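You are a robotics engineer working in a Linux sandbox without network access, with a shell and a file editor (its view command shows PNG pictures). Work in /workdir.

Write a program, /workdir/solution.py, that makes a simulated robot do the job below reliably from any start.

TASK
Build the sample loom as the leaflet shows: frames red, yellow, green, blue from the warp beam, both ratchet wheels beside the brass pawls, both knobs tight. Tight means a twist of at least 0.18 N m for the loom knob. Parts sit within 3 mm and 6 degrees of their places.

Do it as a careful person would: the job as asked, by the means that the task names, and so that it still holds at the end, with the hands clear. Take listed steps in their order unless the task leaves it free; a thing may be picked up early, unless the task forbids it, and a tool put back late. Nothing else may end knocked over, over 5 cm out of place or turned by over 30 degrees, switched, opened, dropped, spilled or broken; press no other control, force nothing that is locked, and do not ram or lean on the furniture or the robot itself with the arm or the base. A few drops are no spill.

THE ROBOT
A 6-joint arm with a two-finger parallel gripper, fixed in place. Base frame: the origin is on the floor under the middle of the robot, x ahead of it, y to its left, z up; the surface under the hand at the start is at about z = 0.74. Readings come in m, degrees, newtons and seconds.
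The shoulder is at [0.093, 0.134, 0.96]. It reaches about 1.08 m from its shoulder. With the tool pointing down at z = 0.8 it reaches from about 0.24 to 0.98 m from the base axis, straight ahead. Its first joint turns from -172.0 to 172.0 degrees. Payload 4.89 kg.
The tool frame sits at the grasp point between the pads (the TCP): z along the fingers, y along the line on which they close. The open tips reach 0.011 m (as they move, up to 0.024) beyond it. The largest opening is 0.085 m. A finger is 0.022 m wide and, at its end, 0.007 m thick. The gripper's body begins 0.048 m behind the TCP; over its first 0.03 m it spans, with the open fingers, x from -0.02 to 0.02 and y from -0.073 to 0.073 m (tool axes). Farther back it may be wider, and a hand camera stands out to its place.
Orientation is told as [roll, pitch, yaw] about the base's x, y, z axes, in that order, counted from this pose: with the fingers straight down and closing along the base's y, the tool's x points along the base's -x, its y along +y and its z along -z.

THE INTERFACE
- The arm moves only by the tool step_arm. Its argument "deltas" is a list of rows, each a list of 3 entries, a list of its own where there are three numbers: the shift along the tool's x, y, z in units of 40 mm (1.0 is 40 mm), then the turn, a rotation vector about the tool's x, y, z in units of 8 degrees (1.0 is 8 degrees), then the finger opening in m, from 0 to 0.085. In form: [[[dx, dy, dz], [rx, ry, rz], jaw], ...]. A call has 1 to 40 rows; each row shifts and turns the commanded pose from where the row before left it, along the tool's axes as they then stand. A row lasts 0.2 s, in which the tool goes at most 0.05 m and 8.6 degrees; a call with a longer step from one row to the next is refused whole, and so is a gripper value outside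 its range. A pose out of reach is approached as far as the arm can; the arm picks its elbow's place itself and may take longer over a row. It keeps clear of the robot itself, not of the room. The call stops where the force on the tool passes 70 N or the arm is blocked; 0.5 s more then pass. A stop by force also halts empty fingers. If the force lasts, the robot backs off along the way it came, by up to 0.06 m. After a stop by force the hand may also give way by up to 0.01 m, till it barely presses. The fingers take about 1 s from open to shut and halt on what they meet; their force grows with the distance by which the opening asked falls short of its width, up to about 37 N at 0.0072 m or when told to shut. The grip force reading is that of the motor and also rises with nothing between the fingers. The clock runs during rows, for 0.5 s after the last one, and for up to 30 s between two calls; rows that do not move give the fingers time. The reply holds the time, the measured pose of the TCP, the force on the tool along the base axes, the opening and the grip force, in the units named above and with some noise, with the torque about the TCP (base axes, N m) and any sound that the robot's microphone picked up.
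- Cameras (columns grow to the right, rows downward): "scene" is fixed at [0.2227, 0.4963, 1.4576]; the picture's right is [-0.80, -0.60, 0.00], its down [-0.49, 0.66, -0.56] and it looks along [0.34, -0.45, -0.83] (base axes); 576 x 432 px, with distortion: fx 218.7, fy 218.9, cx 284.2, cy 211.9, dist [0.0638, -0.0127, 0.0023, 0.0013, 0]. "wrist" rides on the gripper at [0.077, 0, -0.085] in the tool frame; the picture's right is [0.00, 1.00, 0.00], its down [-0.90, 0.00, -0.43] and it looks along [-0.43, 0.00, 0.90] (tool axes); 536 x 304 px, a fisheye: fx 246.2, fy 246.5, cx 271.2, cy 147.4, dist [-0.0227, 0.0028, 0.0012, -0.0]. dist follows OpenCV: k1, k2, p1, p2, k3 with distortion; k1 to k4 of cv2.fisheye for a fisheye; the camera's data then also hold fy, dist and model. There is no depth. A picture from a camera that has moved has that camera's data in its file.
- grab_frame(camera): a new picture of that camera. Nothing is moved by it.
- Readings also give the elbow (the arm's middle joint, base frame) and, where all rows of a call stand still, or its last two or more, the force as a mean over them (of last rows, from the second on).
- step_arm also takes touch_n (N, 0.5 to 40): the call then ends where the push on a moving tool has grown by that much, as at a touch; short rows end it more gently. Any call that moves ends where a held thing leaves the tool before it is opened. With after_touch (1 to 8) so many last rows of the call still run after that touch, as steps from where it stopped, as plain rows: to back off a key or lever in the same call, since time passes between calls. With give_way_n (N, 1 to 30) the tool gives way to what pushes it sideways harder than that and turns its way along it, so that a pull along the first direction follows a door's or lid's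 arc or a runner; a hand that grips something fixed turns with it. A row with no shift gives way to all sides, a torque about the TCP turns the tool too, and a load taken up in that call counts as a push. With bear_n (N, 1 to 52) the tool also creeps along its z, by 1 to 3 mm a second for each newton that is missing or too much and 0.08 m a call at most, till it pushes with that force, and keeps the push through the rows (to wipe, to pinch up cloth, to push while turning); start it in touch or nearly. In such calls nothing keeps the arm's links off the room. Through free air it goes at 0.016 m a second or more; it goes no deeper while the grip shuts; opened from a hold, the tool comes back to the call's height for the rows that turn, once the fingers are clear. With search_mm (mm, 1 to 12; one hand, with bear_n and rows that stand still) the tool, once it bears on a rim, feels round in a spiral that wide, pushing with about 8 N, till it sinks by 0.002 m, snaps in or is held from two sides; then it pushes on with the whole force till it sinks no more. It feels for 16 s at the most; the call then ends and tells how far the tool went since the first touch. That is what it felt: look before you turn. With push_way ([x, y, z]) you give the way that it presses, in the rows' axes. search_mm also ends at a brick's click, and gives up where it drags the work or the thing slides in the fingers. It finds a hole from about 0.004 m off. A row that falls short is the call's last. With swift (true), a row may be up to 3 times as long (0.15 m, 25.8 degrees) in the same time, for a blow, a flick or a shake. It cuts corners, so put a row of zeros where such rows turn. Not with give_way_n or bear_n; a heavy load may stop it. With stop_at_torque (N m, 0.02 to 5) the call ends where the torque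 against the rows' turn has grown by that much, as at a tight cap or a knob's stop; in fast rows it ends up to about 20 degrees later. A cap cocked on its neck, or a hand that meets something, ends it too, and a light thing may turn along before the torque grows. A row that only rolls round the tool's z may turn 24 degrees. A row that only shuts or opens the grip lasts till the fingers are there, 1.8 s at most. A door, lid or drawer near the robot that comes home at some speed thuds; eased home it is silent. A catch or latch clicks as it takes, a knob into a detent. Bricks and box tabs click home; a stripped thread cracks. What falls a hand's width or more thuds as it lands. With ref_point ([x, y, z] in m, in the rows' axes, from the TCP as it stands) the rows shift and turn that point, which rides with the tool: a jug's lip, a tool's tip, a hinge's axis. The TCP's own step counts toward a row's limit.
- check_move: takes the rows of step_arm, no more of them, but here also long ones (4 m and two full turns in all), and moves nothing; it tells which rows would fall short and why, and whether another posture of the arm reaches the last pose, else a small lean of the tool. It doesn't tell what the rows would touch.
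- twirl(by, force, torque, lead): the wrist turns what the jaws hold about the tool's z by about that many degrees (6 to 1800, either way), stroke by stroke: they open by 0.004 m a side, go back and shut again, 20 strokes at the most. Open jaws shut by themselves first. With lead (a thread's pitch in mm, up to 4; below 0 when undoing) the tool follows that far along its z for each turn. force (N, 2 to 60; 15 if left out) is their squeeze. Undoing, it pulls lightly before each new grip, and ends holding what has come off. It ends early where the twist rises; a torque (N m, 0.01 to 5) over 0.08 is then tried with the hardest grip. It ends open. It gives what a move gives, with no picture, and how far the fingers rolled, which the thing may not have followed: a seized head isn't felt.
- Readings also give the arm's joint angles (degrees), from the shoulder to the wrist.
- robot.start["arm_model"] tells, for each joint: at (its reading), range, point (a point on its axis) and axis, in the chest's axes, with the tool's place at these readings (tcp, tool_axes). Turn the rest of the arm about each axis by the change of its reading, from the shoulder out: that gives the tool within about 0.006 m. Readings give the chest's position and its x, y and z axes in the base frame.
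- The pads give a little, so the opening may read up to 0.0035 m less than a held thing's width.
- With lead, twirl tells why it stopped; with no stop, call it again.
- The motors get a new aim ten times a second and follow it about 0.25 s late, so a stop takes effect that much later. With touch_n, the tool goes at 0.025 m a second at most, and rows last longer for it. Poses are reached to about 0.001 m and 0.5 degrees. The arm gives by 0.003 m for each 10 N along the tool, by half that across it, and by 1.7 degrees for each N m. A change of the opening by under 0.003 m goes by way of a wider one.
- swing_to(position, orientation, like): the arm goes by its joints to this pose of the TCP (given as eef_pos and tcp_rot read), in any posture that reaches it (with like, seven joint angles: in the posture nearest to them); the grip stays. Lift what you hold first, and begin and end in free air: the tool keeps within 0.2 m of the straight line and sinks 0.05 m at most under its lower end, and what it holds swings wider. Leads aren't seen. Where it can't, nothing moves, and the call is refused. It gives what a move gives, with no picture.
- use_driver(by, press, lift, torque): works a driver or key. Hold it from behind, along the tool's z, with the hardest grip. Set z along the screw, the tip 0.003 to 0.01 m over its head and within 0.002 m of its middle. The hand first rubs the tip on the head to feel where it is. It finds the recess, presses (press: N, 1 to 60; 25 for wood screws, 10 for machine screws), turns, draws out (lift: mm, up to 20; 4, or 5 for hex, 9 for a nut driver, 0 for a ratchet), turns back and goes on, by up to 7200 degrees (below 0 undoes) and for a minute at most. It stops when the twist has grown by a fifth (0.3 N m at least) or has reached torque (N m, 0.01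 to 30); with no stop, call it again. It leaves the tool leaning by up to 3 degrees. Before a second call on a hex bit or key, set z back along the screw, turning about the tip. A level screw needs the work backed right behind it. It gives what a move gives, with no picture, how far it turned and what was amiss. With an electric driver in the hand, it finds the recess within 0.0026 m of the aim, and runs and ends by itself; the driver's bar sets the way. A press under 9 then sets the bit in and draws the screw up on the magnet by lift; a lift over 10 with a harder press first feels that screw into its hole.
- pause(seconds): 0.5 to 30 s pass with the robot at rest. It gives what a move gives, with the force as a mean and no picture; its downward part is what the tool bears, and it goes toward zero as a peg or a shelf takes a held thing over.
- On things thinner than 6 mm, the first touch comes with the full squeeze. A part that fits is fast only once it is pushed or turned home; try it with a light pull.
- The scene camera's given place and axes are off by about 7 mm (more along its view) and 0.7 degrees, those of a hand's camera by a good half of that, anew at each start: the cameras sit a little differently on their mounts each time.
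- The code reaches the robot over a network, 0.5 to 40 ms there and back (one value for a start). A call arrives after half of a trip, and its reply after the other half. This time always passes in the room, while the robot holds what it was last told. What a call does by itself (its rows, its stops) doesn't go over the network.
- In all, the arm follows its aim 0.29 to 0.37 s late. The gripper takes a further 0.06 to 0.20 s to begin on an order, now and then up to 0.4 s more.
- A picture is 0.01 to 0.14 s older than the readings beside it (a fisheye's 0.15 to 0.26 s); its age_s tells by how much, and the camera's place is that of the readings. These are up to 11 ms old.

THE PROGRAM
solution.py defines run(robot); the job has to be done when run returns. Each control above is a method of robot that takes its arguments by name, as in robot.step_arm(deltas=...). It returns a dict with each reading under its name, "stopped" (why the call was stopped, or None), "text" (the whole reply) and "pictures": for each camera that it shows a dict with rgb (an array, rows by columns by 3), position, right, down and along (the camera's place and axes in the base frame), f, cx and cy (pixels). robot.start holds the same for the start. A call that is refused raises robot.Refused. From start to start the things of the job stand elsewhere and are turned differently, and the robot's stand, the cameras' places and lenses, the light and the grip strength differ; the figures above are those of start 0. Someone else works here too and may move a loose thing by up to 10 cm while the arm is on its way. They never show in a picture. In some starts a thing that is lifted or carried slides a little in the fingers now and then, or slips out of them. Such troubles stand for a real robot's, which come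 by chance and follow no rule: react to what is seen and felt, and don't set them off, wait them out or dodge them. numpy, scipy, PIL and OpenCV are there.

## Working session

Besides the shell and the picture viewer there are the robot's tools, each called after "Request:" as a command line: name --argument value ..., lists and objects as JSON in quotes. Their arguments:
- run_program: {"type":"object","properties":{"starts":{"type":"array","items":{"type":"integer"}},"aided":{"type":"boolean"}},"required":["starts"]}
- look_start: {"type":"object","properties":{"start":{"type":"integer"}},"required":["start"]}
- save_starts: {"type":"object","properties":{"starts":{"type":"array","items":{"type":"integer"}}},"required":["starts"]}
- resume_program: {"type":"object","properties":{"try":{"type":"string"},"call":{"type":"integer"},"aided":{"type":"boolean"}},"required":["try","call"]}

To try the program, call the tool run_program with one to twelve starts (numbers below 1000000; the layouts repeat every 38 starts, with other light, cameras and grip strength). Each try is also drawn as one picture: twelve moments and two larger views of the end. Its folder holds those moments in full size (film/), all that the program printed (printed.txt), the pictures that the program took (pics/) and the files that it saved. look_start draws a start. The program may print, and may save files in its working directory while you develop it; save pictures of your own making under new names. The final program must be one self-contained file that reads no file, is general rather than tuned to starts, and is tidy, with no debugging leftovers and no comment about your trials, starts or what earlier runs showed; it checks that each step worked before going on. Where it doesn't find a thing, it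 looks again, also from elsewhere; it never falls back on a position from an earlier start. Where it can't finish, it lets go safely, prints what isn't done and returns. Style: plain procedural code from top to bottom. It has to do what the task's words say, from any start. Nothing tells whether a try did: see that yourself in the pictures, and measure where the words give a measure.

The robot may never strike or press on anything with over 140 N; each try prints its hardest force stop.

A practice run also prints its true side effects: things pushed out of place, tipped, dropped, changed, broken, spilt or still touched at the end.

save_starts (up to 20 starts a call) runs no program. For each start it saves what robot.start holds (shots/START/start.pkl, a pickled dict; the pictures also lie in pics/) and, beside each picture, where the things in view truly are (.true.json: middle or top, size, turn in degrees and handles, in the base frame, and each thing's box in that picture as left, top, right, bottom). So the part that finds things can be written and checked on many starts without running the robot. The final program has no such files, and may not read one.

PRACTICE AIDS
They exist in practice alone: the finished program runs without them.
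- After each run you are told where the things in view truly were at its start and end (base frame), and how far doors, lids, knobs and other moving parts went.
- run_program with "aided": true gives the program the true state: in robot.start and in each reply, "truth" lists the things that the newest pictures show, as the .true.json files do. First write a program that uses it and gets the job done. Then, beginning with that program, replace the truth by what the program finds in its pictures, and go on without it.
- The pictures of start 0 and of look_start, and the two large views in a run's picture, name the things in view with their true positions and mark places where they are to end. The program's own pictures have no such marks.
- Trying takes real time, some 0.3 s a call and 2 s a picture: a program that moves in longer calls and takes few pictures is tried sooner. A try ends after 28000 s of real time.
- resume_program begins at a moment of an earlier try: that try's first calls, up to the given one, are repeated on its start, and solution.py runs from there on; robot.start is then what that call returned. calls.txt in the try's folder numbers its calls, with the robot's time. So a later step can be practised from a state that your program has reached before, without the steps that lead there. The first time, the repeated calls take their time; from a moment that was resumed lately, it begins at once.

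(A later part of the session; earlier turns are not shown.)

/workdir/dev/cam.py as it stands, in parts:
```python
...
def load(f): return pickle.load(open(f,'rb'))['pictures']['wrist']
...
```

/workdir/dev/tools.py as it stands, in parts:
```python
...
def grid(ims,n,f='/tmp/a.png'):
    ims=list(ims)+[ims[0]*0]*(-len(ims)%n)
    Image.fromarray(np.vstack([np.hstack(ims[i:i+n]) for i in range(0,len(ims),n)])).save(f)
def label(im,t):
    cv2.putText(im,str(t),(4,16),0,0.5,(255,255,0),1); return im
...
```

```bash
cd /workdir; cat src/c_vision.py
```

```text
# ---------------------------------------------------------------- pictures

def tip_reach(gap):
    """How far the finger tips reach beyond the TCP at this opening."""
    return np.sqrt(0.0571 ** 2 - (gap / 2 - 0.0049) ** 2) - 0.0325


def camera_pose(raw):
    pose = shift(*raw["position"])
    pose[:3, :3] = Rotation.from_matrix(np.stack([raw["right"], raw["down"], raw["along"]], axis=1)).as_matrix()
    return pose


def to_pixels(lens, points):
    """Where points in the camera's frame show in the fisheye picture."""
    radius = np.hypot(points[..., 0], points[..., 1]) + 1e-12
    angle = np.arctan2(radius, points[..., 2])
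    square, k = angle * angle, lens.dist
    scale = angle * (1 + square * (k[0] + square * (k[1] + square * (k[2] + square * k[3])))) / radius
    return points[..., :2] * scale[..., None] * lens.focal + lens.centre


def eye(picture):
    """The camera's true pose: the given one, corrected by the calibration of its mount."""
    return picture.given @ picture.lens.correction


def project(picture, points):
    return to_pixels(picture.lens, carry(inverse(eye(picture)), points))


def sample(image, pixels):
    flat = np.ascontiguousarray(pixels.reshape(-1, pixels.shape[-2], 2), np.float32)
    values = cv2.remap(image, flat, None, cv2.INTER_LINEAR)
    return values.reshape(pixels.shape[:-1] + image.shape[2:])


def free_view(lens, gap, shape):
    """1 where the picture shows the room, 0 on the fingers and outside the lens's circle."""
    free = np.zeros(shape, np.uint8)
    cv2.circle(free, (shape[1] // 2, shape[0] // 2), shape[1] // 2 - 8, 1, -1)
    free[:2] = free[-2:] = 0
    tip, pad = tip_reach(gap), gap / 2
    slices = [(0.011, pad, pad + 0.0075, tip), (0.011, pad, pad + 0.008, tip - 0.03),
              (0.0145, pad, pad + 0.027, tip - 0.034), (0.02, pad, pad + 0.034, tip - 0.05),
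              (0.02, 0.0, 0.075, -0.07)]
    hand = np.zeros(shape, np.uint8)
    for side in (1, -1):
        for pair in zip(slices, slices[1:]):
            corners = [(x, side * y, z) for half, inner, outer, z in pair for x in (half, -half) for y in (inner, outer)]
            pixels = to_pixels(lens, carry(inverse(lens.mount @ lens.correction), corners))
            cv2.fillConvexPoly(hand, cv2.convexHull(pixels.round().astype(np.int32)), 1)
    free[cv2.dilate(hand, np.ones((lens.margin, lens.margin), np.uint8)) > 0] = 0
    return free.astype(np.float32)


def prepare(lens, raw, gap):
    """A picture with its colours counted from the table's grey."""
    rgb = cv2.GaussianBlur(raw["rgb"].astype(np.float32), (0, 0), 0.6)
    logs = np.log(rgb + 4)
    colours = np.dstack([logs[..., 0] - logs[..., 1], logs[..., 2] - logs[..., 1], logs[..., 1]])
    free = free_view(lens, gap, rgb.shape[:2])
    seen = colours[::3, ::3][free[::3, ::3] > 0]
    grey = np.median(lens.greys, axis=0) if lens.greys else np.array([0.03, -0.1, 4.8])
    for width in (0.06, 0.04) if lens.greys else (0.14, 0.1, 0.06, 0.04):
        near = (np.abs(seen - grey) < [width, width, 0.6]).all(axis=1)
        if near.mean() > 0.03:
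            grey = np.median(seen[near], axis=0)
    if len(lens.greys) < 9:
        lens.greys.append(grey)
    usual = np.median(lens.greys, axis=0)
    grey = np.r_[usual[:2], (usual[2] + grey[2]) / 2]
    given = camera_pose(raw)
    return SimpleNamespace(lens=lens, rgb=rgb, colours=(colours - grey).astype(np.float32), free=free,
                           given=given, tool=given @ inverse(lens.mount))


def likeness(colours, index):
    """From 0 to 1, how much these colours look like the listed colour with this index."""
    distance = (((colours - COLOUR_MEAN[index]) / COLOUR_SPREAD[index]) ** 2).sum(axis=-1)
    return 1 / (1 + (distance / 2.5) ** 2)


# ---------------------------------------------------------------- fitting models to pictures

def cast(solids, origin, rays):
    """For each ray: the distance to the first solid, its colour and a number for the face that is hit."""
    depth = np.full(len(rays), np.inf)
    colour, face = np.zeros(len(rays), int), np.full(len(rays), -1)
    rays = np.where(np.abs(rays) < 1e-9, 1e-9, rays).T.copy()
    for solid in solids:
        one, other = (solid.low - origin)[:, None] / rays, (solid.high - origin)[:, None] / rays
        enter, leave = np.minimum(one, other), np.maximum(one, other)
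        if solid.axis >= 0:
            across = [axis for axis in range(3) if axis != solid.axis]
            offset = (origin - (solid.low + solid.high) / 2)[across]
            radius = (solid.high - solid.low)[across[0]] / 2
            a, b = (rays[across] ** 2).sum(axis=0), offset @ rays[across]
            square = b * b - a * (offset @ offset - radius ** 2)
            root = np.where(square > 0, np.sqrt(np.abs(square)), -1.0)
            enter[across], leave[across] = (-b - root) / a, (-b + root) / a
        near = enter.max(axis=0)
        hit = (near < leave.min(axis=0)) & (near > 0) & (near < depth)
        depth[hit], colour[hit], face[hit] = near[hit], solid.colour, enter[:, hit].argmax(axis=0)
    return depth, colour, face


def outlines(shape, origin):
    """The model's edge points, with those along which its cylinders turn away from this viewpoint."""
    points, tangents = [shape.points], [shape.tangents]
    for solid in shape.solids:
        if solid.axis >= 0:
            middle, half = (solid.low + solid.high) / 2, (solid.high - solid.low) / 2
            axis, radius = np.eye(3)[solid.axis], half[(solid.axis + 1) % 3]
            outward = (origin - middle) * (1 - axis)
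            cosine = radius / (np.linalg.norm(outward) + 1e-9)
            if cosine < 1:
                count = max(2, round(2 * half[solid.axis] / shape.spacing))
                line = middle + ((np.arange(count) + 0.5) / count * 2 - 1)[:, None] * axis * half
                for sine in np.sqrt(1 - cosine ** 2) * np.array([1, -1]):
                    points.append(line + radius * (cosine * unit(outward) + sine * np.cross(axis, unit(outward))))
                    tangents.append(np.tile(axis, (count, 1)))
    return np.vstack(points), np.vstack(tangents)


def visible_edges(picture, shape, pose, blockers=()):
    """The edge points that this picture should show, with the colours on their two sides."""
    to_camera = inverse(eye(picture)) @ pose
    origin = inverse(to_camera)[:3, 3]
    points, tangents = outlines(shape, origin)
    sight = points - origin
    distance = np.linalg.norm(sight, axis=1)
    across = np.cross(tangents, unit(sight))
    keep = np.linalg.norm(across, axis=1) > 0.3
    keep &= sample(picture.free, to_pixels(picture.lens, carry(to_camera, points))) > 0.99
    points, tangents, sight, distance = points[keep], tangents[keep], sight[keep], distance[keep]
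    across = unit(across[keep]) * distance[:, None] / picture.lens.focal[0]
    rays = np.vstack([unit(sight + pixels * across) for pixels in (0, -0.3, 0.3, -2, 2)])
    depth, colour, face = (part.reshape(5, -1) for part in cast(shape.solids, origin, rays))
    depth = np.minimum(depth, 9.0)
    keep = depth[0] > distance - 0.7 * MM
    keep &= (colour[1] != colour[2]) | (face[1] != face[2]) | (np.abs(depth[1] - depth[2]) > 5 * MM)
    for near, far in ((1, 3), (2, 4)):
        keep &= (colour[near] == colour[far]) & (face[near] == face[far])
    for other, other_pose in blockers:
        change = inverse(other_pose) @ pose
        blocked = cast(other.solids, carry(change, origin), rays @ change[:3, :3].T)[0].reshape(5, -1)
        keep &= (blocked > distance - 2 * MM).all(axis=0)
    return SimpleNamespace(points=points[keep], tangents=tangents[keep], across=across[keep], sides=colour[1:3, keep])


def match_edges(picture, edges, pose, reach):
    """Looks across each edge point, up to reach pixels far, for the step in colour that suits it."""
    to_camera = inverse(eye(picture)) @ pose
    pixels, ahead, aside = (to_pixels(picture.lens, carry(to_camera, edges.points + step))
                            for step in (0, edges.tangents * 1e-4, edges.across))
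    along = unit(ahead - pixels)
    normal = along[:, ::-1] * [1, -1]
    normal *= np.sign(((aside - pixels) * normal).sum(axis=1))[:, None]
    steps = np.arange(-2 * reach - 5, 2 * reach + 6) / 2
    line = pixels[:, None] + steps[None, :, None] * normal[:, None]
    rgb, colours = (sum(sample(image, line + k * along[:, None]) for k in (-1, 0, 1)) / 3
                    for image in (picture.rgb, picture.colours))
    free = sample(picture.free, line) > 0.99
    slope = np.linalg.norm(rgb[:, 2:] - rgb[:, :-2], axis=2)
    left, here, right = slope[:, 3:-5], slope[:, 4:-4], slope[:, 5:-3]
    contrast = np.linalg.norm((colours[:, 8:-2] - colours[:, 2:-8]) * [2.5, 2.5, 1], axis=2)
    score = contrast / (contrast + 0.25) * ((here >= left) & (here > right) & free[:, 10:] & free[:, :-10])
    first, second = edges.sides[0][:, None], edges.sides[1][:, None]
    before, after = colours[:, :-10], colours[:, 10:]
    score *= (0.1 + 0.9 * likeness(before, first)) * (0.1 + 0.9 * likeness(after, second))
    score *= 1 - 0.5 * np.where(first == 0, likeness(before, second), np.where(second == 0, likeness(after, first), 0))
    best = (score / (1 + (steps[5:-5] / reach) ** 2)).argmax(axis=1)
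    left, here, right, score = (values[np.arange(len(best)), best] for values in (left, here, right, score))
    offset = steps[5:-5][best] + np.clip(0.25 * (right - left) / (2 * here - left - right + 1e-6), -0.5, 0.5)
    return SimpleNamespace(points=edges.points, normal=normal, offset=offset, score=score,
                           target=((pixels * normal).sum(axis=1) + offset))


def misfit(lens, to_camera, match):
    return (to_pixels(lens, carry(to_camera, match.points)) * match.normal).sum(axis=1) - match.target


def fit(pictures, shape, pose, sigma, reaches, blockers=(), mount_sigma=None):
    """Moves the pose till the model's edges lie on those in the pictures.

    sigma is how far the pose may be from the given one, in mm and degrees along the model's own axes.
    With mount_sigma the camera's mount is calibrated too. Returns the pose and, from 0 to 1, how well
    the pictures bear it out.
    """
    lens, first = pictures[0].lens, pose
    sigma = np.r_[sigma, mount_sigma] if mount_sigma else np.array(sigma)
    sigma = sigma * np.resize([MM] * 3 + [DEG] * 3, len(sigma))
    nudges = [twist(step) for step in np.eye(6) * 1e-5]
    quality = 0.0
    for reach in reaches:
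        views = [(picture, visible_edges(picture, shape, pose, blockers)) for picture in pictures]
        views = [(picture, match_edges(picture, edges, pose, reach)) for picture, edges in views if len(edges.points)]
        scores = np.concatenate([[]] + [match.score for _, match in views])
        if len(scores) < 8:
            return pose, 0.0
        for scale in np.array([0.6, 0.35, 0.2, 0.2]) * max(reach, 2.5):
            errors, slopes = [], []
            for picture, match in views:
                to_camera = inverse(eye(picture)) @ pose
                moved = [to_camera @ nudge for nudge in nudges]
                moved += [inverse(nudge) @ to_camera for nudge in nudges if mount_sigma]
                errors.append(misfit(lens, to_camera, match))
                slopes.append(np.stack([misfit(lens, other, match) - errors[-1] for other in moved], axis=1) / 1e-5)
            errors, slopes = np.concatenate(errors), np.vstack(slopes)
            weights = scores / (1 + (errors / scale) ** 2) ** 2 / scale ** 2 * 0.5
            away = np.r_[untwist(inverse(first) @ pose), untwist(lens.correction)][:len(sigma)]
            step = -np.linalg.solve(slopes.T @ (slopes * weights[:, None]) + np.diag(sigma ** -2),
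                                    slopes.T @ (errors * weights) + away / sigma ** 2)
            pose = pose @ twist(step[:6])
            if mount_sigma:
                lens.correction = lens.correction @ twist(step[6:])
        quality = np.mean(np.minimum(scores / 0.4, 1) / (1 + (errors / 0.9) ** 4))
    return pose, float(quality)
```

```bash
cd /workdir; cat src/d_find.py; cat dev/tools.py; cat dev/t_find.py; cat dev/lib0.py
```

```text
# ---------------------------------------------------------------- finding things

FLAT = (20, 20, 1, 0.05, 0.05, 10)
LOOSE = (15, 15, 10, 12, 12, 12)


def grid_points(frame, size, cell):
    """The world points of a grid in the frame's x-y plane, around its origin."""
    x, y = np.meshgrid(*[(np.arange(round(side / cell)) - round(side / cell) // 2) * cell for side in size])
    return carry(frame, np.dstack([x, y, 0 * x]))


def open_view(picture, blockers):
    """1 where neither the fingers nor these things hide the room."""
    free = picture.free.copy()
    for shape, pose in blockers:
        for solid in shape.solids:
            inside = ((shape.points > solid.low - 1e-6) & (shape.points < solid.high + 1e-6)).all(axis=1)
            seen = carry(inverse(eye(picture)) @ pose, shape.points[inside])
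            seen = seen[unit(seen)[:, 2] > 0.2]
            if len(seen) > 2:
                cv2.fillConvexPoly(free, cv2.convexHull(to_pixels(picture.lens, seen).round().astype(np.int32)), 0)
    return free


def top_view(pictures, images, points, blockers=()):
    """The images, one for each picture, laid on these points and averaged; close views count most."""
    total, weights = 0, 0
    for picture, image in zip(pictures, images):
        pixels = project(picture, points)
        sight = eye(picture)[:3, 3] - points
        weight = sample(open_view(picture, blockers), pixels) * (0.3 / np.linalg.norm(sight, axis=-1)) ** 5
        total, weights = total + weight * sample(image, pixels), weights + weight
    return (total / (weights + 1e-9)).astype(np.float32), weights > 1e-4


def likely_poses(pictures, colour, size, height, middle, span, cell, count, blockers=(), rim=0.008):
    """The level poses at which a patch of this colour and size stands out best at this height."""
    points = grid_points(shift(middle[0], middle[1], height), (span, span), cell)
    like, _ = top_view(pictures, [likeness(picture.colours, colour) for picture in pictures], points, blockers)
    half = int((np.hypot(*size) / 2 + rim) / cell) + 1
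    y, x = np.mgrid[-half:half + 1, -half:half + 1] * cell
    best, best_yaw = np.full(like.shape, -1.0), np.zeros(like.shape)
    for yaw in np.arange(0, 180, 3.0) if size[0] != size[1] else [0.0]:
        u, v = x * np.cos(yaw * DEG) + y * np.sin(yaw * DEG), y * np.cos(yaw * DEG) - x * np.sin(yaw * DEG)
        outside = np.maximum(np.abs(u) - size[0] / 2, np.abs(v) - size[1] / 2)
        if size[0] == size[1]:
            outside = np.hypot(u, v) - size[0] / 2
        inner, ring = outside < 0, (outside > cell / 2) & (outside < rim + cell / 2)
        score = cv2.filter2D(like, -1, (inner / inner.sum() - ring / ring.sum()).astype(np.float32),
                             borderType=cv2.BORDER_REPLICATE)
        best_yaw[score > best] = yaw
        best = np.maximum(best, score)
    poses = []
    while len(poses) < count and best.max() > 0.08:
        row, column = np.unravel_index(best.argmax(), best.shape)
        poses.append(shift(*points[row, column]) @ turn("z", best_yaw[row, column]))
        x, y, _ = np.moveaxis(carry(inverse(poses[-1]), points), -1, 0)
        best[(np.abs(x) < max(size[0] / 3, 0.02)) & (np.abs(y) < max(size[1] / 2, 0.012))] = -1
    return poses


def best_fit(pictures, shape, poses, sigma, reaches, blockers=()):
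    fits = [fit(pictures, shape, pose, sigma, reaches, blockers) for pose in poses]
    return max(fits, key=lambda result: result[1], default=(None, 0.0))


def find_loom(pictures, middle, span):
    """The loom's pose and how well the pictures bear it out."""
    spots = likely_poses(pictures, COLOUR_NAMES.index("wood"), (0.31, 0.175), TABLE_Z + 0.05, middle, span,
                         0.006, 2, rim=0.03)
    poses = [spot @ shift(z=-0.05) @ turn("z", flip + off) for spot in spots for flip in (0, 180) for off in (-7, 7)]
    return best_fit(pictures, LOOM, poses, (40, 40, 1, 0.05, 0.05, 20), (20, 14, 10, 6, 3))


def find_bench(pictures, middle):
    """The bench's frame: origin in the middle of its front edge, y towards its back."""
    images = [likeness(picture.colours, COLOUR_NAMES.index("table")) for picture in pictures]
    cell, best = 0.004, (-1, None)
    frame = shift(middle[0], middle[1], TABLE_Z) @ turn("z", heading(middle) - 90)
    like, seen = top_view(pictures, images, grid_points(frame, (1.6, 1.6), cell))
    for yaw in np.arange(-60, 60, 0.5):
        spin = cv2.getRotationMatrix2D((200, 200), yaw, 1)
        rows, known = (cv2.warpAffine(image, spin, (400, 400))[80:200] for image in (like, seen.astype(np.float32)))
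        step = ((rows[3:] - rows[:-3]) * known[3:] * known[:-3]).sum(axis=1)
        if step.max() > best[0]:
            best = step.max(), frame @ turn("z", yaw) @ shift(y=(step.argmax() + 81.5 - 200) * cell)
    frame = best[1]
    points = grid_points(frame @ shift(y=0.25), (2.4, 0.46), cell)
    slopes = []
    for picture in pictures:
        pixels = project(picture, points)
        light, free = sample(picture.colours[..., 2].copy(), pixels), sample(picture.free, pixels)
        weight = (free[:, 3:] * free[:, :-3] > 0.99) / np.linalg.norm(eye(picture)[:3, 3] - points, axis=-1)[:, 3:] ** 4
        slopes.append((np.clip(light[:, 3:] - light[:, :-3], -0.3, 0.3) * weight, weight))
    slope = np.median(sum(s for s, _ in slopes) / (sum(w for _, w in slopes) + 1e-9), axis=0)
    apart = round(BENCH_LENGTH / cell)
    start = (slope[:-apart] - slope[apart:]).argmax()
    return frame @ shift((start + 1.5 - points.shape[1] // 2) * cell + BENCH_LENGTH / 2)


def find_leaflet(pictures, bench, blockers):
    """The pose of the leaflet's sheet, or None."""
    x, y = np.meshgrid(np.linspace(-0.2, 0.2, 9), (0.008, 0.05, 0.1))
    inner = np.c_[x.ravel(), y.ravel(), 0 * x.ravel()]
    outer = np.array([(x, -0.015, 0) for x in np.linspace(-0.2, 0.2, 9)]
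                     + [(x, y, 0) for x in (-0.23, 0.23) for y in (0.01, 0.05, 0.1)])
    marks = carry(turn("x", LEAFLET_SLOPE), np.vstack([inner, outer]))
    feet = grid_points(bench @ shift(y=0.5), (0.9, 0.4), 0.012).reshape(-1, 1, 3)
    images = [np.clip(picture.colours[..., 2], 0, 0.6) for picture in pictures]
    best = -1, None
    for yaw in np.arange(-30, 31, 4):
        spin = (bench @ turn("z", yaw))[:3, :3]
        light, _ = top_view(pictures, images, feet + marks @ spin.T)
        score = light[:, :len(inner)].mean(axis=1) - light[:, len(inner):].mean(axis=1)
        if score.max() > best[0]:
            best = score.max(), shift(*feet[score.argmax(), 0] - bench[:3, 3]) @ bench @ turn("z", yaw)
    pose, quality = fit(pictures, LEAFLET, best[1] @ turn("x", LEAFLET_SLOPE), (15, 8, 15, 1, 3, 3), (12, 8, 4), blockers)
    return pose if quality > 0.15 else None


def surface_match(pictures, shape, pose, blockers=(), only=None):
    """From 0 to 1, how well the pictures show the model's colours where it stands; only picks one colour."""
    values = []
    for picture in pictures:
        origin = carry(inverse(pose), eye(picture)[:3, 3])
        middles = [(s.low + s.high) / 2 + (s.high - s.low) / 2 * SCATTER for s in shape.solids if only in (None, s.colour)]
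        rays = unit(np.vstack(middles) - origin)
        depth, colour, _ = cast(shape.solids, origin, rays)
        keep = np.isfinite(depth) & (colour == only if only else colour == shape.solids[0].colour)
        if keep.any():
            pixels = project(picture, carry(pose, origin + rays[keep] * depth[keep, None]))
            like = likeness(sample(picture.colours, pixels), colour[keep])
            values.append(like[sample(open_view(picture, blockers), pixels) > 0.99])
    values = np.concatenate([[]] + values)
    return float(values.mean()) if len(values) > 5 else 0.0


SCATTER = np.random.default_rng(0).uniform(-0.8, 0.8, (60, 3))


def clearest(pictures, point, count, blockers):
    """The nearest pictures that show this point."""
    showing = [p for p in pictures if sample(open_view(p, blockers), project(p, [point]))[0] > 0.99]
    return sorted(showing, key=lambda picture: np.linalg.norm(eye(picture)[:3, 3] - point))[:count]


def judge(pictures, item, pose, reaches, blockers):
    """The part's pose fitted from this one, and how well its edges and colours show there."""
    sigma = (15, 15, 10, 0.1, 12, 12) if item.kind == "roller" else LOOSE
    pose, quality = fit(pictures, item.shape, pose, sigma, reaches, blockers)
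    return pose, quality * np.sqrt(surface_match(pictures, item.shape, pose, blockers))


def find_part(pictures, item, middle, span, blockers):
    """The poses at which the pictures may show this part, each with its quality, the best first."""
    height = TABLE_Z + {"roller": 0.026, "frame": 0.013 + 2 * item.top}.get(item.kind, 0.006 + 2 * item.top)
    size = (item.length, item.width)
    results = []
    for spot in likely_poses(pictures, item.colour, size, height, middle, span, 0.0025, 8 if span > 0.6 else 4, blockers):
        spot = spot if item.kind == "roller" else spot @ shift(z=-item.top)
        near = clearest(pictures, spot[:3, 3], 3, blockers)
        for flip in (0, 180) if item.kind == "roller" else (0,):
            if near:
                results.append(judge(near, item, spot @ turn("z", flip), (8, 5, 3, 2), blockers))
    return sorted(results, key=lambda result: -result[1])


import pickle,glob,json,time,sys
from PIL import Image
exec(''.join(open(f).read() for f in sorted(glob.glob('/workdir/src/*.py'))))
np.set_printoptions(precision=2,suppress=True,linewidth=160)
def mk_lens(h=None):
    mount=shift(0.0771,0,-0.0843); mount[:3,:3]=Rotation.from_matrix(np.array([[0,1,0],[-0.9028,0,-0.4301],[-0.4301,0,0.9028]]).T).as_matrix()
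    return SimpleNamespace(focal=np.array([246.2,246.5]),centre=np.array([271.2,147.4]),dist=np.array([-0.0227,0.0028,0.0012,0]),mount=mount,correction=np.eye(4) if h is None else twist(h),margin=19 if h is None else 7,greys=[])
def ld(lens,f):
    d=pickle.load(open(f,'rb')); p=prepare(lens,d['pictures']['wrist'],d['finger_gap']); p.truth=d.get('truth'); return p
def draw(pic,items,z=3,crop=None,reach=3,gamma=0.7,mask=False):
    im=(255*(np.clip(pic.rgb,0,255)/255)**gamma).astype(np.uint8)
    if mask: im[cv2.morphologyEx(pic.free,cv2.MORPH_GRADIENT,np.ones((2,2)))>0]=(255,0,255)
    im=cv2.resize(im,None,fx=z,fy=z,interpolation=cv2.INTER_CUBIC); allp=[]
    for shape,pose in items:
        e=visible_edges(pic,shape,pose)
        if not len(e.points): continue
        m=match_edges(pic,e,pose,reach); px=project(pic,carry(pose,e.points)); allp.append(px)
        for q,o,s in zip(px,m.offset,m.score):
            c=(0,255,0) if abs(o)<0.9 and s>0.15 else (255,0,0) if s>0.15 else (0,120,255)
            cv2.circle(im,tuple(((q+.5)*z-.5).round().astype(int).tolist()),1,c,-1)
    if crop and allp:
        a=np.vstack(allp);c=((a.min(0)+a.max(0))/2*z).astype(int);w,h=crop
        x=int(np.clip(c[0]-w//2,0,im.shape[1]-w));y=int(np.clip(c[1]-h//2,0,im.shape[0]-h));im=im[y:y+h,x:x+w]
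    elif crop: im=im[:crop[1],:crop[0]]
    return np.ascontiguousarray(im)
def grid(ims,n,f='/tmp/a.png'):
    ims=list(ims)+[ims[0]*0]*(-len(ims)%n)
    Image.fromarray(np.vstack([np.hstack(ims[i:i+n]) for i in range(0,len(ims),n)])).save(f)
def label(im,t):
    cv2.putText(im,str(t),(4,16),0,0.5,(255,255,0),1); return im
def desc(T): return f'{T[:3,3]*1000} yaw {heading(T[:3,0]):.2f} tilt {angle_between(T[:3,2],np.array([0,0,1.])):.1f}'
exec(open('/workdir/dev/tools.py').read())
def tname(n): return 'cross beam' if 'cross' in n else 'loom knob' if 'knob' in n else n
for s in map(int,sys.argv[1:]):
    D=f'runs/007_start{s}/'; lens=mk_lens(); t0=time.time()
    first=ld(lens,D+'first.pkl'); C=[ld(lens,D+f'c{k}.pkl') for k in range(4)]
    TR={}
    for f in glob.glob(D+'*.pkl'):
        for t in pickle.load(open(f,'rb'))['truth']: TR[t['name'],tuple(t['centre'])]=t
    L=[t for t in TR.values() if t['name']=='loom frame'][0]
    T,q=find_loom([first],first.tool[:3,3],1.5); msg=f"{s}: first {np.linalg.norm(T[:2,3]-L['centre'][:2])*1000:.0f}mm {wrap(heading(T[:3,0])-L['yaw']):.0f} q{q:.2f}"
    T,q=find_loom(C[:1],T[:3,3],0.5); msg+=f" | c0 {np.linalg.norm(T[:2,3]-L['centre'][:2])*1000:.0f}mm {wrap(heading(T[:3,0])-L['yaw']):.0f} q{q:.2f}"
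    T,q=fit(C,LOOM,T,FLAT,(8,5,3,2,2),mount_sigma=[4,4,5,.5,.5,.5]); lens.margin=7
    S=[ld(lens,D+f's{k}.pkl') for k in range(7)]
    B=find_bench(S,T[:3,3]); bl=[(LOOM_BULK,T)]; LF=find_leaflet(S,B,bl)
    w=carry(B,[0.66,0,0]); msg+=f" q{q:.2f} | bench yaw {heading(B[:3,0]):.1f} wall u {-(w[0]+w[1])/2**.5:.3f} v {(w[0]-w[1])/2**.5:.3f}"
    lt=[t for t in TR.values() if t['name']=='loom leaflet']
    if LF is not None:
        bl.append((LEAFLET,LF)); msg+=f" leaf {carry(LF,[0,.155,0])} {heading(LF[:3,0]):.0f} slope {angle_between(LF[:3,2],np.array([0,0,1.])):.0f} vs {[(t['centre'][:2],t['yaw']) for t in lt]}"
    print(msg,f'{time.time()-t0:.0f}s'); t0=time.time(); out=''
    for it in parts_list():
        if it.name in('front cross beam','second knob'): continue
        R=find_part(S,it,carry(B,[0,0.3,0]),1.5,bl); ts=[t for t in TR.values() if t['name']==tname(it.name)]
        o=[]
        for pose,q in R[:len(ts)+2]:
            t=min(ts,key=lambda t:np.linalg.norm(pose[:3,3]-t['centre'])); d=np.linalg.norm(pose[:3,3]-t['centre'])*1000
            flip='F' if it.kind=='roller' and abs(wrap(heading(pose[:3,0])-t['yaw']-90))>90 else ''
            o.append(f'{q:.2f}'+(f'({d:.0f}{flip})' if d<20 else 'x'))
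        out+=f" {it.name[:6]}:{','.join(o)}"
    print('   ',out,f'{time.time()-t0:.0f}s',flush=True)
    pickle.dump((lens,T,B,LF),open(f'/tmp/w{s}.pkl','wb'))
import numpy as np, cv2, pickle, time
from scipy.spatial.transform import Rotation as Rot
R0=np.diag([-1.,1.,-1.])
S={}
def rot_of(r): return Rot.from_euler('xyz',r['tcp_rot'],degrees=True).as_matrix()@R0
def rpy_of(R): return Rot.from_matrix(R@R0.T).as_euler('xyz',degrees=True)
def Rz(d): return Rot.from_euler('z',d,degrees=True).as_matrix()
def down(yaw): return Rz(yaw)@R0
def init(robot):
    S['robot']=robot; S['r']=robot.start; S['p']=np.array(robot.start['eef_pos']); S['R']=rot_of(robot.start); S['jaw']=0.085; S['n']=0
def rows_to(p,R,jaw,step=0.045,ang=8.0):
    p0,Ra=S['p'],S['R']
    rv=Rot.from_matrix(Ra.T@R).as_rotvec()
    n=int(max(1,np.ceil(np.linalg.norm(p-p0)/step),np.ceil(np.degrees(np.linalg.norm(rv))/ang)))
    rows=[]
    for i in range(n):
        Ri=Ra@Rot.from_rotvec(rv*i/n).as_matrix()
        rows.append([list(map(float,Ri.T@(p-p0)/n/0.04)),list(map(float,np.degrees(rv)/n/8)),float(jaw)])
    return rows
def move(p,R=None,jaw=None,step=0.045,**kw):
    p=np.array(p,float)
    if R is None: R=S['R']
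    if jaw is None: jaw=S['jaw']
    rows=rows_to(p,R,jaw,step)
    for i in range(0,len(rows),40):
        r=S['robot'].step_arm(deltas=rows[i:i+40],**kw)
        if r['stopped']: break
    S['r']=r;S['jaw']=jaw
    if r['stopped']:
        print('STOP',r['stopped']); S['p']=np.array(r['eef_pos']);S['R']=rot_of(r)
    else: S['p']=p;S['R']=R
    return r
CAMP=np.array([0.077,0,-0.085]); 
CAMR=np.array([[0,1,0],[-0.9028,0,-0.4301],[-0.4301,0,0.9028]]).T
def cam_pose(pos,along,right):
    along=np.array(along,float);along/=np.linalg.norm(along)
    right=np.array(right,float);right-=along*(right@along);right/=np.linalg.norm(right)
    C=np.stack([right,np.cross(along,right),along],1)
    R=Rot.from_matrix(C@CAMR.T).as_matrix()
    return np.array(pos)-R@CAMP,R
def snap(name):
    q=S['robot'].pause(seconds=0.6)
    r=dict(q); r.update(S['robot'].grab_frame(camera='wrist'))
    pickle.dump(dict(r),open(f'{name}.pkl','wb'))
    return r
def thing(name,r=None):
    return [t for t in (r or S['robot'].start)['truth'] if t['name']==name]
```

View /workdir/start0/pics/000_scene.png

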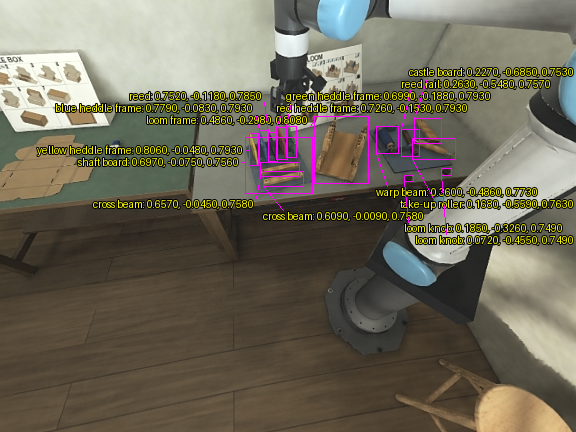

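View /workdir/start0/pics/000_wrist.png

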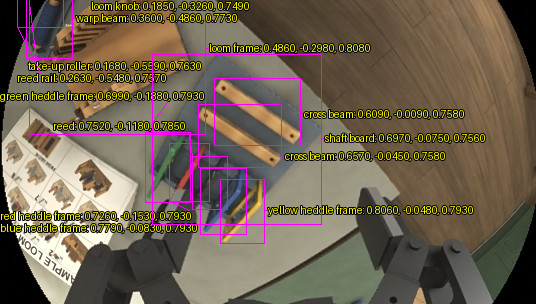

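```bash
cd /workdir; ls runs; ls shots/0 shots/0/pics; python3 -c "
import json
d=json.load(open('shots/0/pics/000_scene.true.json'))
print(json.dumps(d)[:6000])
"; cat solution.py | tail -50; cat tab.py
```

```text
002_start1
003_start17
004_start17
005_start17
006_start7
007_start0
007_start10
007_start11
007_start12
007_start13
007_start14
007_start16
007_start19
007_start4
007_start5
shots/0:
pics
start.pkl

shots/0/pics:
000_scene.json
000_scene.png
000_scene.true.json
000_wrist.json
000_wrist.png
000_wrist.true.json
{"time_s": 0.0, "things": [{"name": "loom frame", "centre": [0.486, -0.298, 0.808], "size": [0.304, 0.17, 0.136], "yaw": -73.0, "tilt": 0, "foot_top_z": [0.74, 0.876], "box": [314, 116, 368, 183]}, {"name": "red heddle frame", "centre": [0.726, -0.153, 0.793], "size": [0.008, 0.13, 0.08], "yaw": -127.0, "tilt": 0, "foot_top_z": [0.753, 0.833], "box": [276, 127, 287, 159]}, {"name": "yellow heddle frame", "centre": [0.806, -0.048, 0.793], "size": [0.008, 0.13, 0.08], "yaw": -127.0, "tilt": 0, "foot_top_z": [0.753, 0.833], "box": [249, 133, 258, 165]}, {"name": "green heddle frame", "centre": [0.699, -0.188, 0.793], "size": [0.008, 0.13, 0.08], "yaw": -127.0, "tilt": 0, "foot_top_z": [0.753, 0.833], "box": [286, 126, 296, 157]}, {"name": "blue heddle frame", "centre": [0.779, -0.083, 0.793], "size": [0.008, 0.13, 0.08], "yaw": -127.0, "tilt": 0, "foot_top_z": [0.753, 0.833], "box": [259, 130, 268, 162]}, {"name": "reed", "centre": [0.752, -0.118, 0.785], "size": [0.008, 0.13, 0.064], "yaw": -127.0, "tilt": 0, "foot_top_z": [0.753, 0.817], "box": [268, 132, 277, 161]}, {"name": "warp beam", "centre": [0.36, -0.486, 0.773], "size": [0.041, 0.176, 0.041], "yaw": -133.0, "tilt": 0, "foot_top_z": [0.752, 0.794], "box": [376, 126, 398, 153]}, {"name": "take-up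 roller", "centre": [0.168, -0.559, 0.763], "size": [0.031, 0.176, 0.031], "yaw": 88.0, "tilt": 144, "foot_top_z": [0.741, 0.784], "box": [412, 138, 455, 159]}, {"name": "cross beam", "centre": [0.657, -0.045, 0.758], "size": [0.022, 0.172, 0.018], "yaw": -37.0, "tilt": 0, "foot_top_z": [0.749, 0.767], "box": [260, 162, 299, 176]}, {"name": "cross beam", "centre": [0.609, -0.009, 0.758], "size": [0.022, 0.172, 0.018], "yaw": -37.0, "tilt": 0, "foot_top_z": [0.749, 0.767], "box": [263, 171, 303, 186]}, {"name": "reed rail", "centre": [0.263, -0.548, 0.757], "size": [0.02, 0.172, 0.016], "yaw": 38.0, "tilt": 0, "foot_top_z": [0.749, 0.765], "box": [401, 129, 419, 156]}, {"name": "castle board", "centre": [0.227, -0.685, 0.753], "size": [0.05, 0.172, 0.012], "yaw": 41.0, "tilt": 14, "foot_top_z": [0.74, 0.767], "box": [414, 118, 441, 143]}, {"name": "loom knob", "centre": [0.185, -0.326, 0.749], "size": [0.028, 0.028, 0.018], "yaw": 16.0, "tilt": 0, "foot_top_z": [0.74, 0.758], "box": [404, 175, 413, 181]}, {"name": "loom knob", "centre": [0.072, -0.455, 0.749], "size": [0.028, 0.028, 0.018], "yaw": -55.0, "tilt": 0, "foot_top_z": [0.74, 0.758], "box": [441, 168, 451, 175]}, {"name": "shaft board", "centre": [0.697, -0.075, 0.756], "size": [0.24, 0.3, 0.033], "yaw": -127.0, "tilt": 0, "foot_top_z": [0.74, 0.773], "box": [245, 137, 312, 193]}]}
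        rows.append([list(map(float,Ri.T@(p-p0)/n/0.04)),list(map(float,np.degrees(rv)/n/8)),float(jaw)])
    return rows
def move(p,R=None,jaw=None,step=0.045,**kw):
    p=np.array(p,float)
    if R is None: R=S['R']
    if jaw is None: jaw=S['jaw']
    rows=rows_to(p,R,jaw,step)
    for i in range(0,len(rows),40):
        r=S['robot'].step_arm(deltas=rows[i:i+40],**kw)
        if r['stopped']: break
    S['r']=r;S['jaw']=jaw
    if r['stopped']:
        print('STOP',r['stopped']); S['p']=np.array(r['eef_pos']);S['R']=rot_of(r)
    else: S['p']=p;S['R']=R
    return r
CAMP=np.array([0.077,0,-0.085]); 
CAMR=np.array([[0,1,0],[-0.9028,0,-0.4301],[-0.4301,0,0.9028]]).T
def cam_pose(pos,along,right):
    along=np.array(along,float);along/=np.linalg.norm(along)
    right=np.array(right,float);right-=along*(right@along);right/=np.linalg.norm(right)
    C=np.stack([right,np.cross(along,right),along],1)
    R=Rot.from_matrix(C@CAMR.T).as_matrix()
    return np.array(pos)-R@CAMP,R
def snap(name):
    q=S['robot'].pause(seconds=0.6)
    r=dict(q); r.update(S['robot'].grab_frame(camera='wrist'))
    pickle.dump(dict(r),open(f'{name}.pkl','wb'))
    return r
def thing(name,r=None):
    return [t for t in (r or S['robot'].start)['truth'] if t['name']==name]
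def shot(name,p,yaw,tilt=0):
    R=Rz(yaw)@Rot.from_euler('y',tilt,degrees=True).as_matrix()@R0
    y0=S['yaw']; n=int(abs(yaw-y0)//120)+1
    for i in range(1,n): move(S['p'],down(y0+(yaw-y0)*i/n))
    S['yaw']=yaw
    rows=rows_to(np.array(p),R,0.085)+[[[0,0,0],[0,0,0],0.085]]*2
    q=dict(S['robot'].step_arm(deltas=rows)); S['p']=np.array(p);S['R']=R
    q.update(S['robot'].grab_frame(camera='wrist')); pickle.dump(q,open(name+'.pkl','wb'))
    if q['stopped']: print(name,q['stopped'])
def run(robot):
    init(robot); S['yaw']=0
    p=S['p'].copy();p[2]=1.12
    shot('first',p,np.degrees(np.arctan2(p[1],p[0])),10)
    L=thing('loom frame')[0]; c=np.array(L['centre']); b=np.degrees(np.arctan2(c[1],c[0]))
    for k,(r,o) in enumerate([(0.48,30),(0.70,22),(0.48,0),(0.48,-22),(0.48,-44),(0.70,-32),(0.70,-12)]):
        shot(f's{k}',Rz(b+o)@[r,0,1.08],b+o,5)
    y0=(L['yaw']-(b-14)+160)%90-160+(b-14)
    for k in range(4):
        yaw=y0+90*k
        shot(f'c{k}',np.array([c[0],c[1],0.98])+Rz(yaw)@[0.02,0,0],yaw,[0,14,0,14][k])
import json,sys,pickle
for s in sys.argv[1:]:
    T={}
    for c in ['scene','wrist']:
        for t in json.load(open(f'shots/{s}/pics/000_{c}.true.json'))['things']:
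            T[(t['name'],tuple(t['centre']))]=t
    d=pickle.load(open(f'shots/{s}/start.pkl','rb'))
    print('==',s,d['eef_pos'],d['tcp_rot'],d['pictures']['scene']['position'],d['chest position'],d['arm_model']['point'][0])
    for k,t in T.items():
        if 'heddle' in t['name'] : continue
        print('  ',t['name'][:10],t['centre'],t['yaw'],t['tilt'],end=';')
    print()
```

```bash
cd /workdir; python3 tab.py 0 2 4 5 6 10 11 12 14 16 18 19 | cut -c1-900; python3 - <<'E'
from PIL import Image
ims=[Image.open(f'runs/007_start{s}/pics/'+sorted(__import__('os').listdir(f'runs/007_start{s}/pics'))[0].replace('.json','.png')) for s in [0]]
import os
print(sorted(os.listdir('runs/007_start0/pics'))[:10])
E
```

```text
== 0 [0.5605, 0.016, 1.0898] [0.0, 0.0, 0.0] [0.2227 0.4963 1.4576] [-0.0002, 0.0002, 0.9602] [0.06, 0.0, 0.0]
   loom frame [0.486, -0.298, 0.808] -73.0 0;   reed [0.752, -0.118, 0.785] -127.0 0;   warp beam [0.36, -0.486, 0.773] -133.0 0;   take-up ro [0.168, -0.559, 0.763] 88.0 144;   cross beam [0.657, -0.045, 0.758] -37.0 0;   cross beam [0.609, -0.009, 0.758] -37.0 0;   reed rail [0.263, -0.548, 0.757] 38.0 0;   castle boa [0.227, -0.685, 0.753] 41.0 14;   loom knob [0.185, -0.326, 0.749] 16.0 0;   loom knob [0.072, -0.455, 0.749] -55.0 0;   shaft boar [0.697, -0.075, 0.756] -127.0 0;
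== 2 [0.5089, -0.163, 1.0348] [0.0, 0.0, 0.0] [0.4024 0.4938 1.46  ] [0.0001, 0.0, 0.9601] [0.06, 0.0, 0.0]
   loom frame [0.636, -0.27, 0.808] 130.0 0;   reed [0.862, -0.142, 0.785] -136.0 0;   warp beam [0.499, -0.472, 0.762] -52.0 2;   take-up ro [0.182, -0.635, 0.754] 46.0 1;   cross beam [0.779, -0.056, 0.758] -46.0 0;   cross beam [0.714, -0.022, 0.758] 132.0 0;   reed rail [0.357, -0.628, 0.757] -138.0 0;   castle boa [0.311, -0.709, 0.755] -162.0 0;   loom knob [0.426, -0.41, 0.749] 111.0 0;   loom knob [0.228, -0.484, 0.758] -55.0 0;   shaft boar [0.813, -0.092, 0.756] -136.0 0;
== 4 [0.5606, -0.0025, 1.0913] [0.0, 0.0, 0.0] [0.4019 0.4927 1.3011] [0.0001, 0.0001, 0.9601] [0.06, 0.0, 0.0]
   loom frame [0.566, -0.363, 0.808] -57.0 0;   reed [0.841, -0.191, 0.785] -135.0 0;   warp beam [0.452, -0.555, 0.773] -139.0 0;   take-up ro [0.238, -0.728, 0.767] -60.0 8;   cross beam [0.757, -0.106, 0.758] -45.0 0;   cross beam [0.699, -0.051, 0.758] -69.0 0;   reed rail [0.357, -0.641, 0.757] -139.0 0;   castle boa [0.306, -0.685, 0.755] -139.0 0;   loom knob [0.261, -0.432, 0.754] 36.0 90;   loom knob [0.208, -0.608, 0.758] -162.0 0;   shaft boar [0.792, -0.141, 0.756] -135.0 0;
== 5 [0.2856, -0.4101, 1.0349] [0.0, 0.0, 0.0] [0.3997 0.4928 1.4605] [-0.0, -0.0001, 0.9599] [0.06, 0.0, 0.0]
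   loom frame [0.535, -0.399, 0.808] 15.0 0;   reed [0.795, -0.216, 0.785] -135.0 0;   warp beam [0.387, -0.579, 0.773] -134.0 0;   take-up ro [0.227, -0.771, 0.769] -145.0 15;   cross beam [0.711, -0.131, 0.758] -45.0 0;   cross beam [0.641, -0.07, 0.758] 103.0 0;   reed rail [0.3, -0.673, 0.757] -134.0 0;   castle boa [0.178, -0.771, 0.752] 150.0 4;   loom knob [0.272, -0.513, 0.758] -143.0 0;   loom knob [0.085, -0.602, 0.752] 160.0 43;   beam board [0.288, -0.62, 0.76] -134.0 0;
== 6 [0.1668, -0.4871, 1.0841] [-0.1, 0.0, 0.0] [ 0.3994 -0.6483  1.4564] [0.0002, 0.0001, 0.9599] [0.06, 0.0, 0.0]
   loom frame [0.458, -0.317, 0.808] -155.0 0;   reed [0.76, -0.18, 0.785] -135.0 0;   warp beam [0.35, -0.533, 0.773] -134.0 0;   take-up ro [0.183, -0.706, 0.766] -159.0 2;   cross beam [0.675, -0.096, 0.758] -45.0 0;   cross beam [0.633, -0.053, 0.758] -45.0 0;   reed rail [0.262, -0.626, 0.757] -134.0 0;   castle boa [0.152, -0.725, 0.746] 48.0 0;   loom knob [0.222, -0.454, 0.758] -23.0 0;   loom knob [0.084, -0.538, 0.758] 32.0 0;   beam board [0.251, -0.573, 0.76] -134.0 0;
== 10 [0.5566, 0.0623, 1.1015] [-0.1, 0.0, 0.0] [ 0.0546 -0.4987  1.4572] [-0.0001, 0.0001, 0.9601] [0.06, 0.0, 0.0]
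   loom frame [0.554, -0.42, 0.808] -150.0 0;   reed [0.821, -0.243, 0.785] -141.0 0;   warp beam [0.437, -0.628, 0.773] -137.0 0;   take-up ro [0.619, -0.697, 0.755] 132.0 176;   cross beam [0.722, -0.16, 0.758] 135.0 0;   cross beam [0.707, -0.103, 0.758] -51.0 0;   reed rail [0.29, -0.827, 0.756] -35.0 5;   castle boa [0.232, -0.759, 0.754] 131.0 5;   loom knob [0.227, -0.524, 0.749] 84.0 0;   loom knob [0.202, -0.662, 0.758] -90.0 0;
== 11 [0.4968, -0.3223, 1.0772] [0.0, 0.0, 0.0] [ 0.0529 -0.5024  1.2971] [0.0001, 0.0, 0.96] [0.06, 0.0, 0.0]
   loom frame [0.462, -0.469, 0.808] 28.0 0;   reed [0.745, -0.303, 0.785] -133.0 0;   warp beam [0.351, -0.682, 0.773] -132.0 0;   take-up ro [0.201, -0.919, 0.754] 42.0 1;   cross beam [0.658, -0.221, 0.758] -43.0 0;   cross beam [0.614, -0.18, 0.758] -43.0 0;   reed rail [0.317, -0.882, 0.757] -153.0 6;   castle boa [0.081, -0.752, 0.754] 55.0 13;   loom knob [0.187, -0.578, 0.758] -31.0 0;   loom knob [0.186, -0.697, 0.758] -38.0 0;   shaft boar [0.694, -0.255, 0.756] -133.0 0;
== 12 [0.2801, -0.5514, 1.0999] [0.0, 0.0, 0.0] [0.4032 0.4935 1.4606] [0.0001, -0.0, 0.96] [0.06, 0.0, 0.0]
   loom frame [0.515, -0.454, 0.808] 145.0 0;   reed [0.785, -0.2, 0.785] -135.0 0;   warp beam [0.391, -0.566, 0.773] -135.0 0;   take-up ro [0.3, -0.761, 0.775] 29.0 0;   cross beam [0.699, -0.115, 0.758] -45.0 0;   cross beam [0.656, -0.073, 0.758] -45.0 0;   reed rail [0.302, -0.657, 0.757] -135.0 0;   castle boa [0.254, -0.704, 0.755] -135.0 0;   loom knob [0.252, -0.527, 0.758] -173.0 0;   loom knob [0.161, -0.51, 0.753] -78.0 45;   beam board [0.292, -0.604, 0.76] -135.0 0;
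== 14 [0.376, -0.2591, 1.0794] [0.0, 0.0, 0.0] [0.4037 0.4933 1.3015] [0.0002, 0.0, 0.9601] [0.06, 0.0, 0.0]
   loom frame [0.535, -0.293, 0.808] 130.0 0;   reed [0.807, -0.153, 0.785] -132.0 0;   warp beam [0.418, -0.517, 0.773] -133.0 0;   take-up ro [0.547, -0.609, 0.754] 140.0 126;   cross beam [0.717, -0.074, 0.758] -42.0 0;   cross beam [0.663, -0.063, 0.758] -43.0 0;   reed rail [0.142, -0.692, 0.748] 17.0 0;   castle boa [0.362, -0.679, 0.755] -147.0 0;   loom knob [0.281, -0.497, 0.758] -52.0 0;   loom knob [0.092, -0.507, 0.749] -5.0 0;
== 16 [0.4188, -0.4692, 1.0605] [0.0, 0.0, 0.0] [ 0.0546 -0.5021  1.2979] [0.0, 0.0001, 0.96] [0.06, 0.0, 0.0]
   loom frame [0.439, -0.642, 0.808] 116.0 0;   reed [0.705, -0.416, 0.785] -138.0 0;   warp beam [0.299, -0.777, 0.773] -132.0 0;   take-up ro [0.107, -0.979, 0.768] -39.0 8;   cross beam [0.625, -0.326, 0.758] -48.0 0;   cross beam [0.585, -0.281, 0.758] -48.0 0;   reed rail [0.215, -0.874, 0.757] -132.0 0;   castle boa [0.17, -0.982, 0.754] -160.0 7;   loom knob [0.104, -0.722, 0.758] -94.0 0;   loom knob [0.056, -0.77, 0.758] -72.0 0;   shaft boar [0.658, -0.363, 0.756] -138.0 0;
== 18 [0.4237, -0.1529, 1.0939] [0.0, 0.0, 0.0] [0.2198 0.6427 1.4601] [0.0001, 0.0001, 0.9601] [0.06, 0.0, 0.0]
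   loom frame [0.512, -0.445, 0.808] -125.0 0;   reed [0.762, -0.261, 0.785] -137.0 0;   warp beam [0.358, -0.615, 0.773] -135.0 0;   take-up ro [0.042, -0.866, 0.754] -174.0 163;   cross beam [0.681, -0.173, 0.758] -47.0 0;   cross beam [0.605, -0.132, 0.758] 167.0 0;   reed rail [0.269, -0.707, 0.757] -135.0 0;   castle boa [0.194, -0.856, 0.746] -159.0 0;   loom knob [0.215, -0.567, 0.758] -19.0 0;   loom knob [0.097, -0.722, 0.749] 80.0 0;
== 19 [0.5607, -0.0079, 1.102] [0.0, 0.0, 0.0] [0.2225 0.4934 1.4603] [-0.0001, 0.0001, 0.9602] [0.06, 0.0, 0.0]
   loom frame [0.453, -0.457, 0.808] -161.0 0;   reed [0.689, -0.251, 0.785] -135.0 0;   warp beam [0.285, -0.623, 0.773] -134.0 0;   take-up ro [0.003, -0.918, 0.755] 35.0 130;   cross beam [0.605, -0.166, 0.758] -45.0 0;   cross beam [0.562, -0.124, 0.758] -45.0 0;   reed rail [0.25, -0.766, 0.757] -140.0 0;   castle boa [0.164, -0.852, 0.753] 127.0 5;   loom knob [0.086, -0.524, 0.749] 117.0 0;   loom knob [0.1, -0.705, 0.758] 129.0 0;   shaft boar [0.64, -0.202, 0.756] -135.0 0;
['000_scene.json', '000_scene.png', '000_wrist.json', '000_wrist.png', '002_wrist.json', '002_wrist.png', '004_wrist.json', '004_wrist.png', '007_wrist.json', '007_wrist.png']
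```

```bash
cd /workdir; cat > /tmp/v.py <<'E'
exec(open('/workdir/dev/tools.py').read())
ims=[]
for s,k in [(4,'s3'),(5,'s3'),(10,'s5'),(14,'s5'),(16,'s5'),(19,'s4'),(12,'s3'),(11,'s5'),(0,'s1')]:
    d=pickle.load(open(f'runs/007_start{s}/{k}.pkl','rb'))
    im=(255*(d['pictures']['wrist']['rgb']/255)**0.7).astype(np.uint8)
    ims.append(label(np.ascontiguousarray(im),f'{s} {k}'))
grid(ims,3)
E
python3 /tmp/v.py
```

```text
(no output)
```

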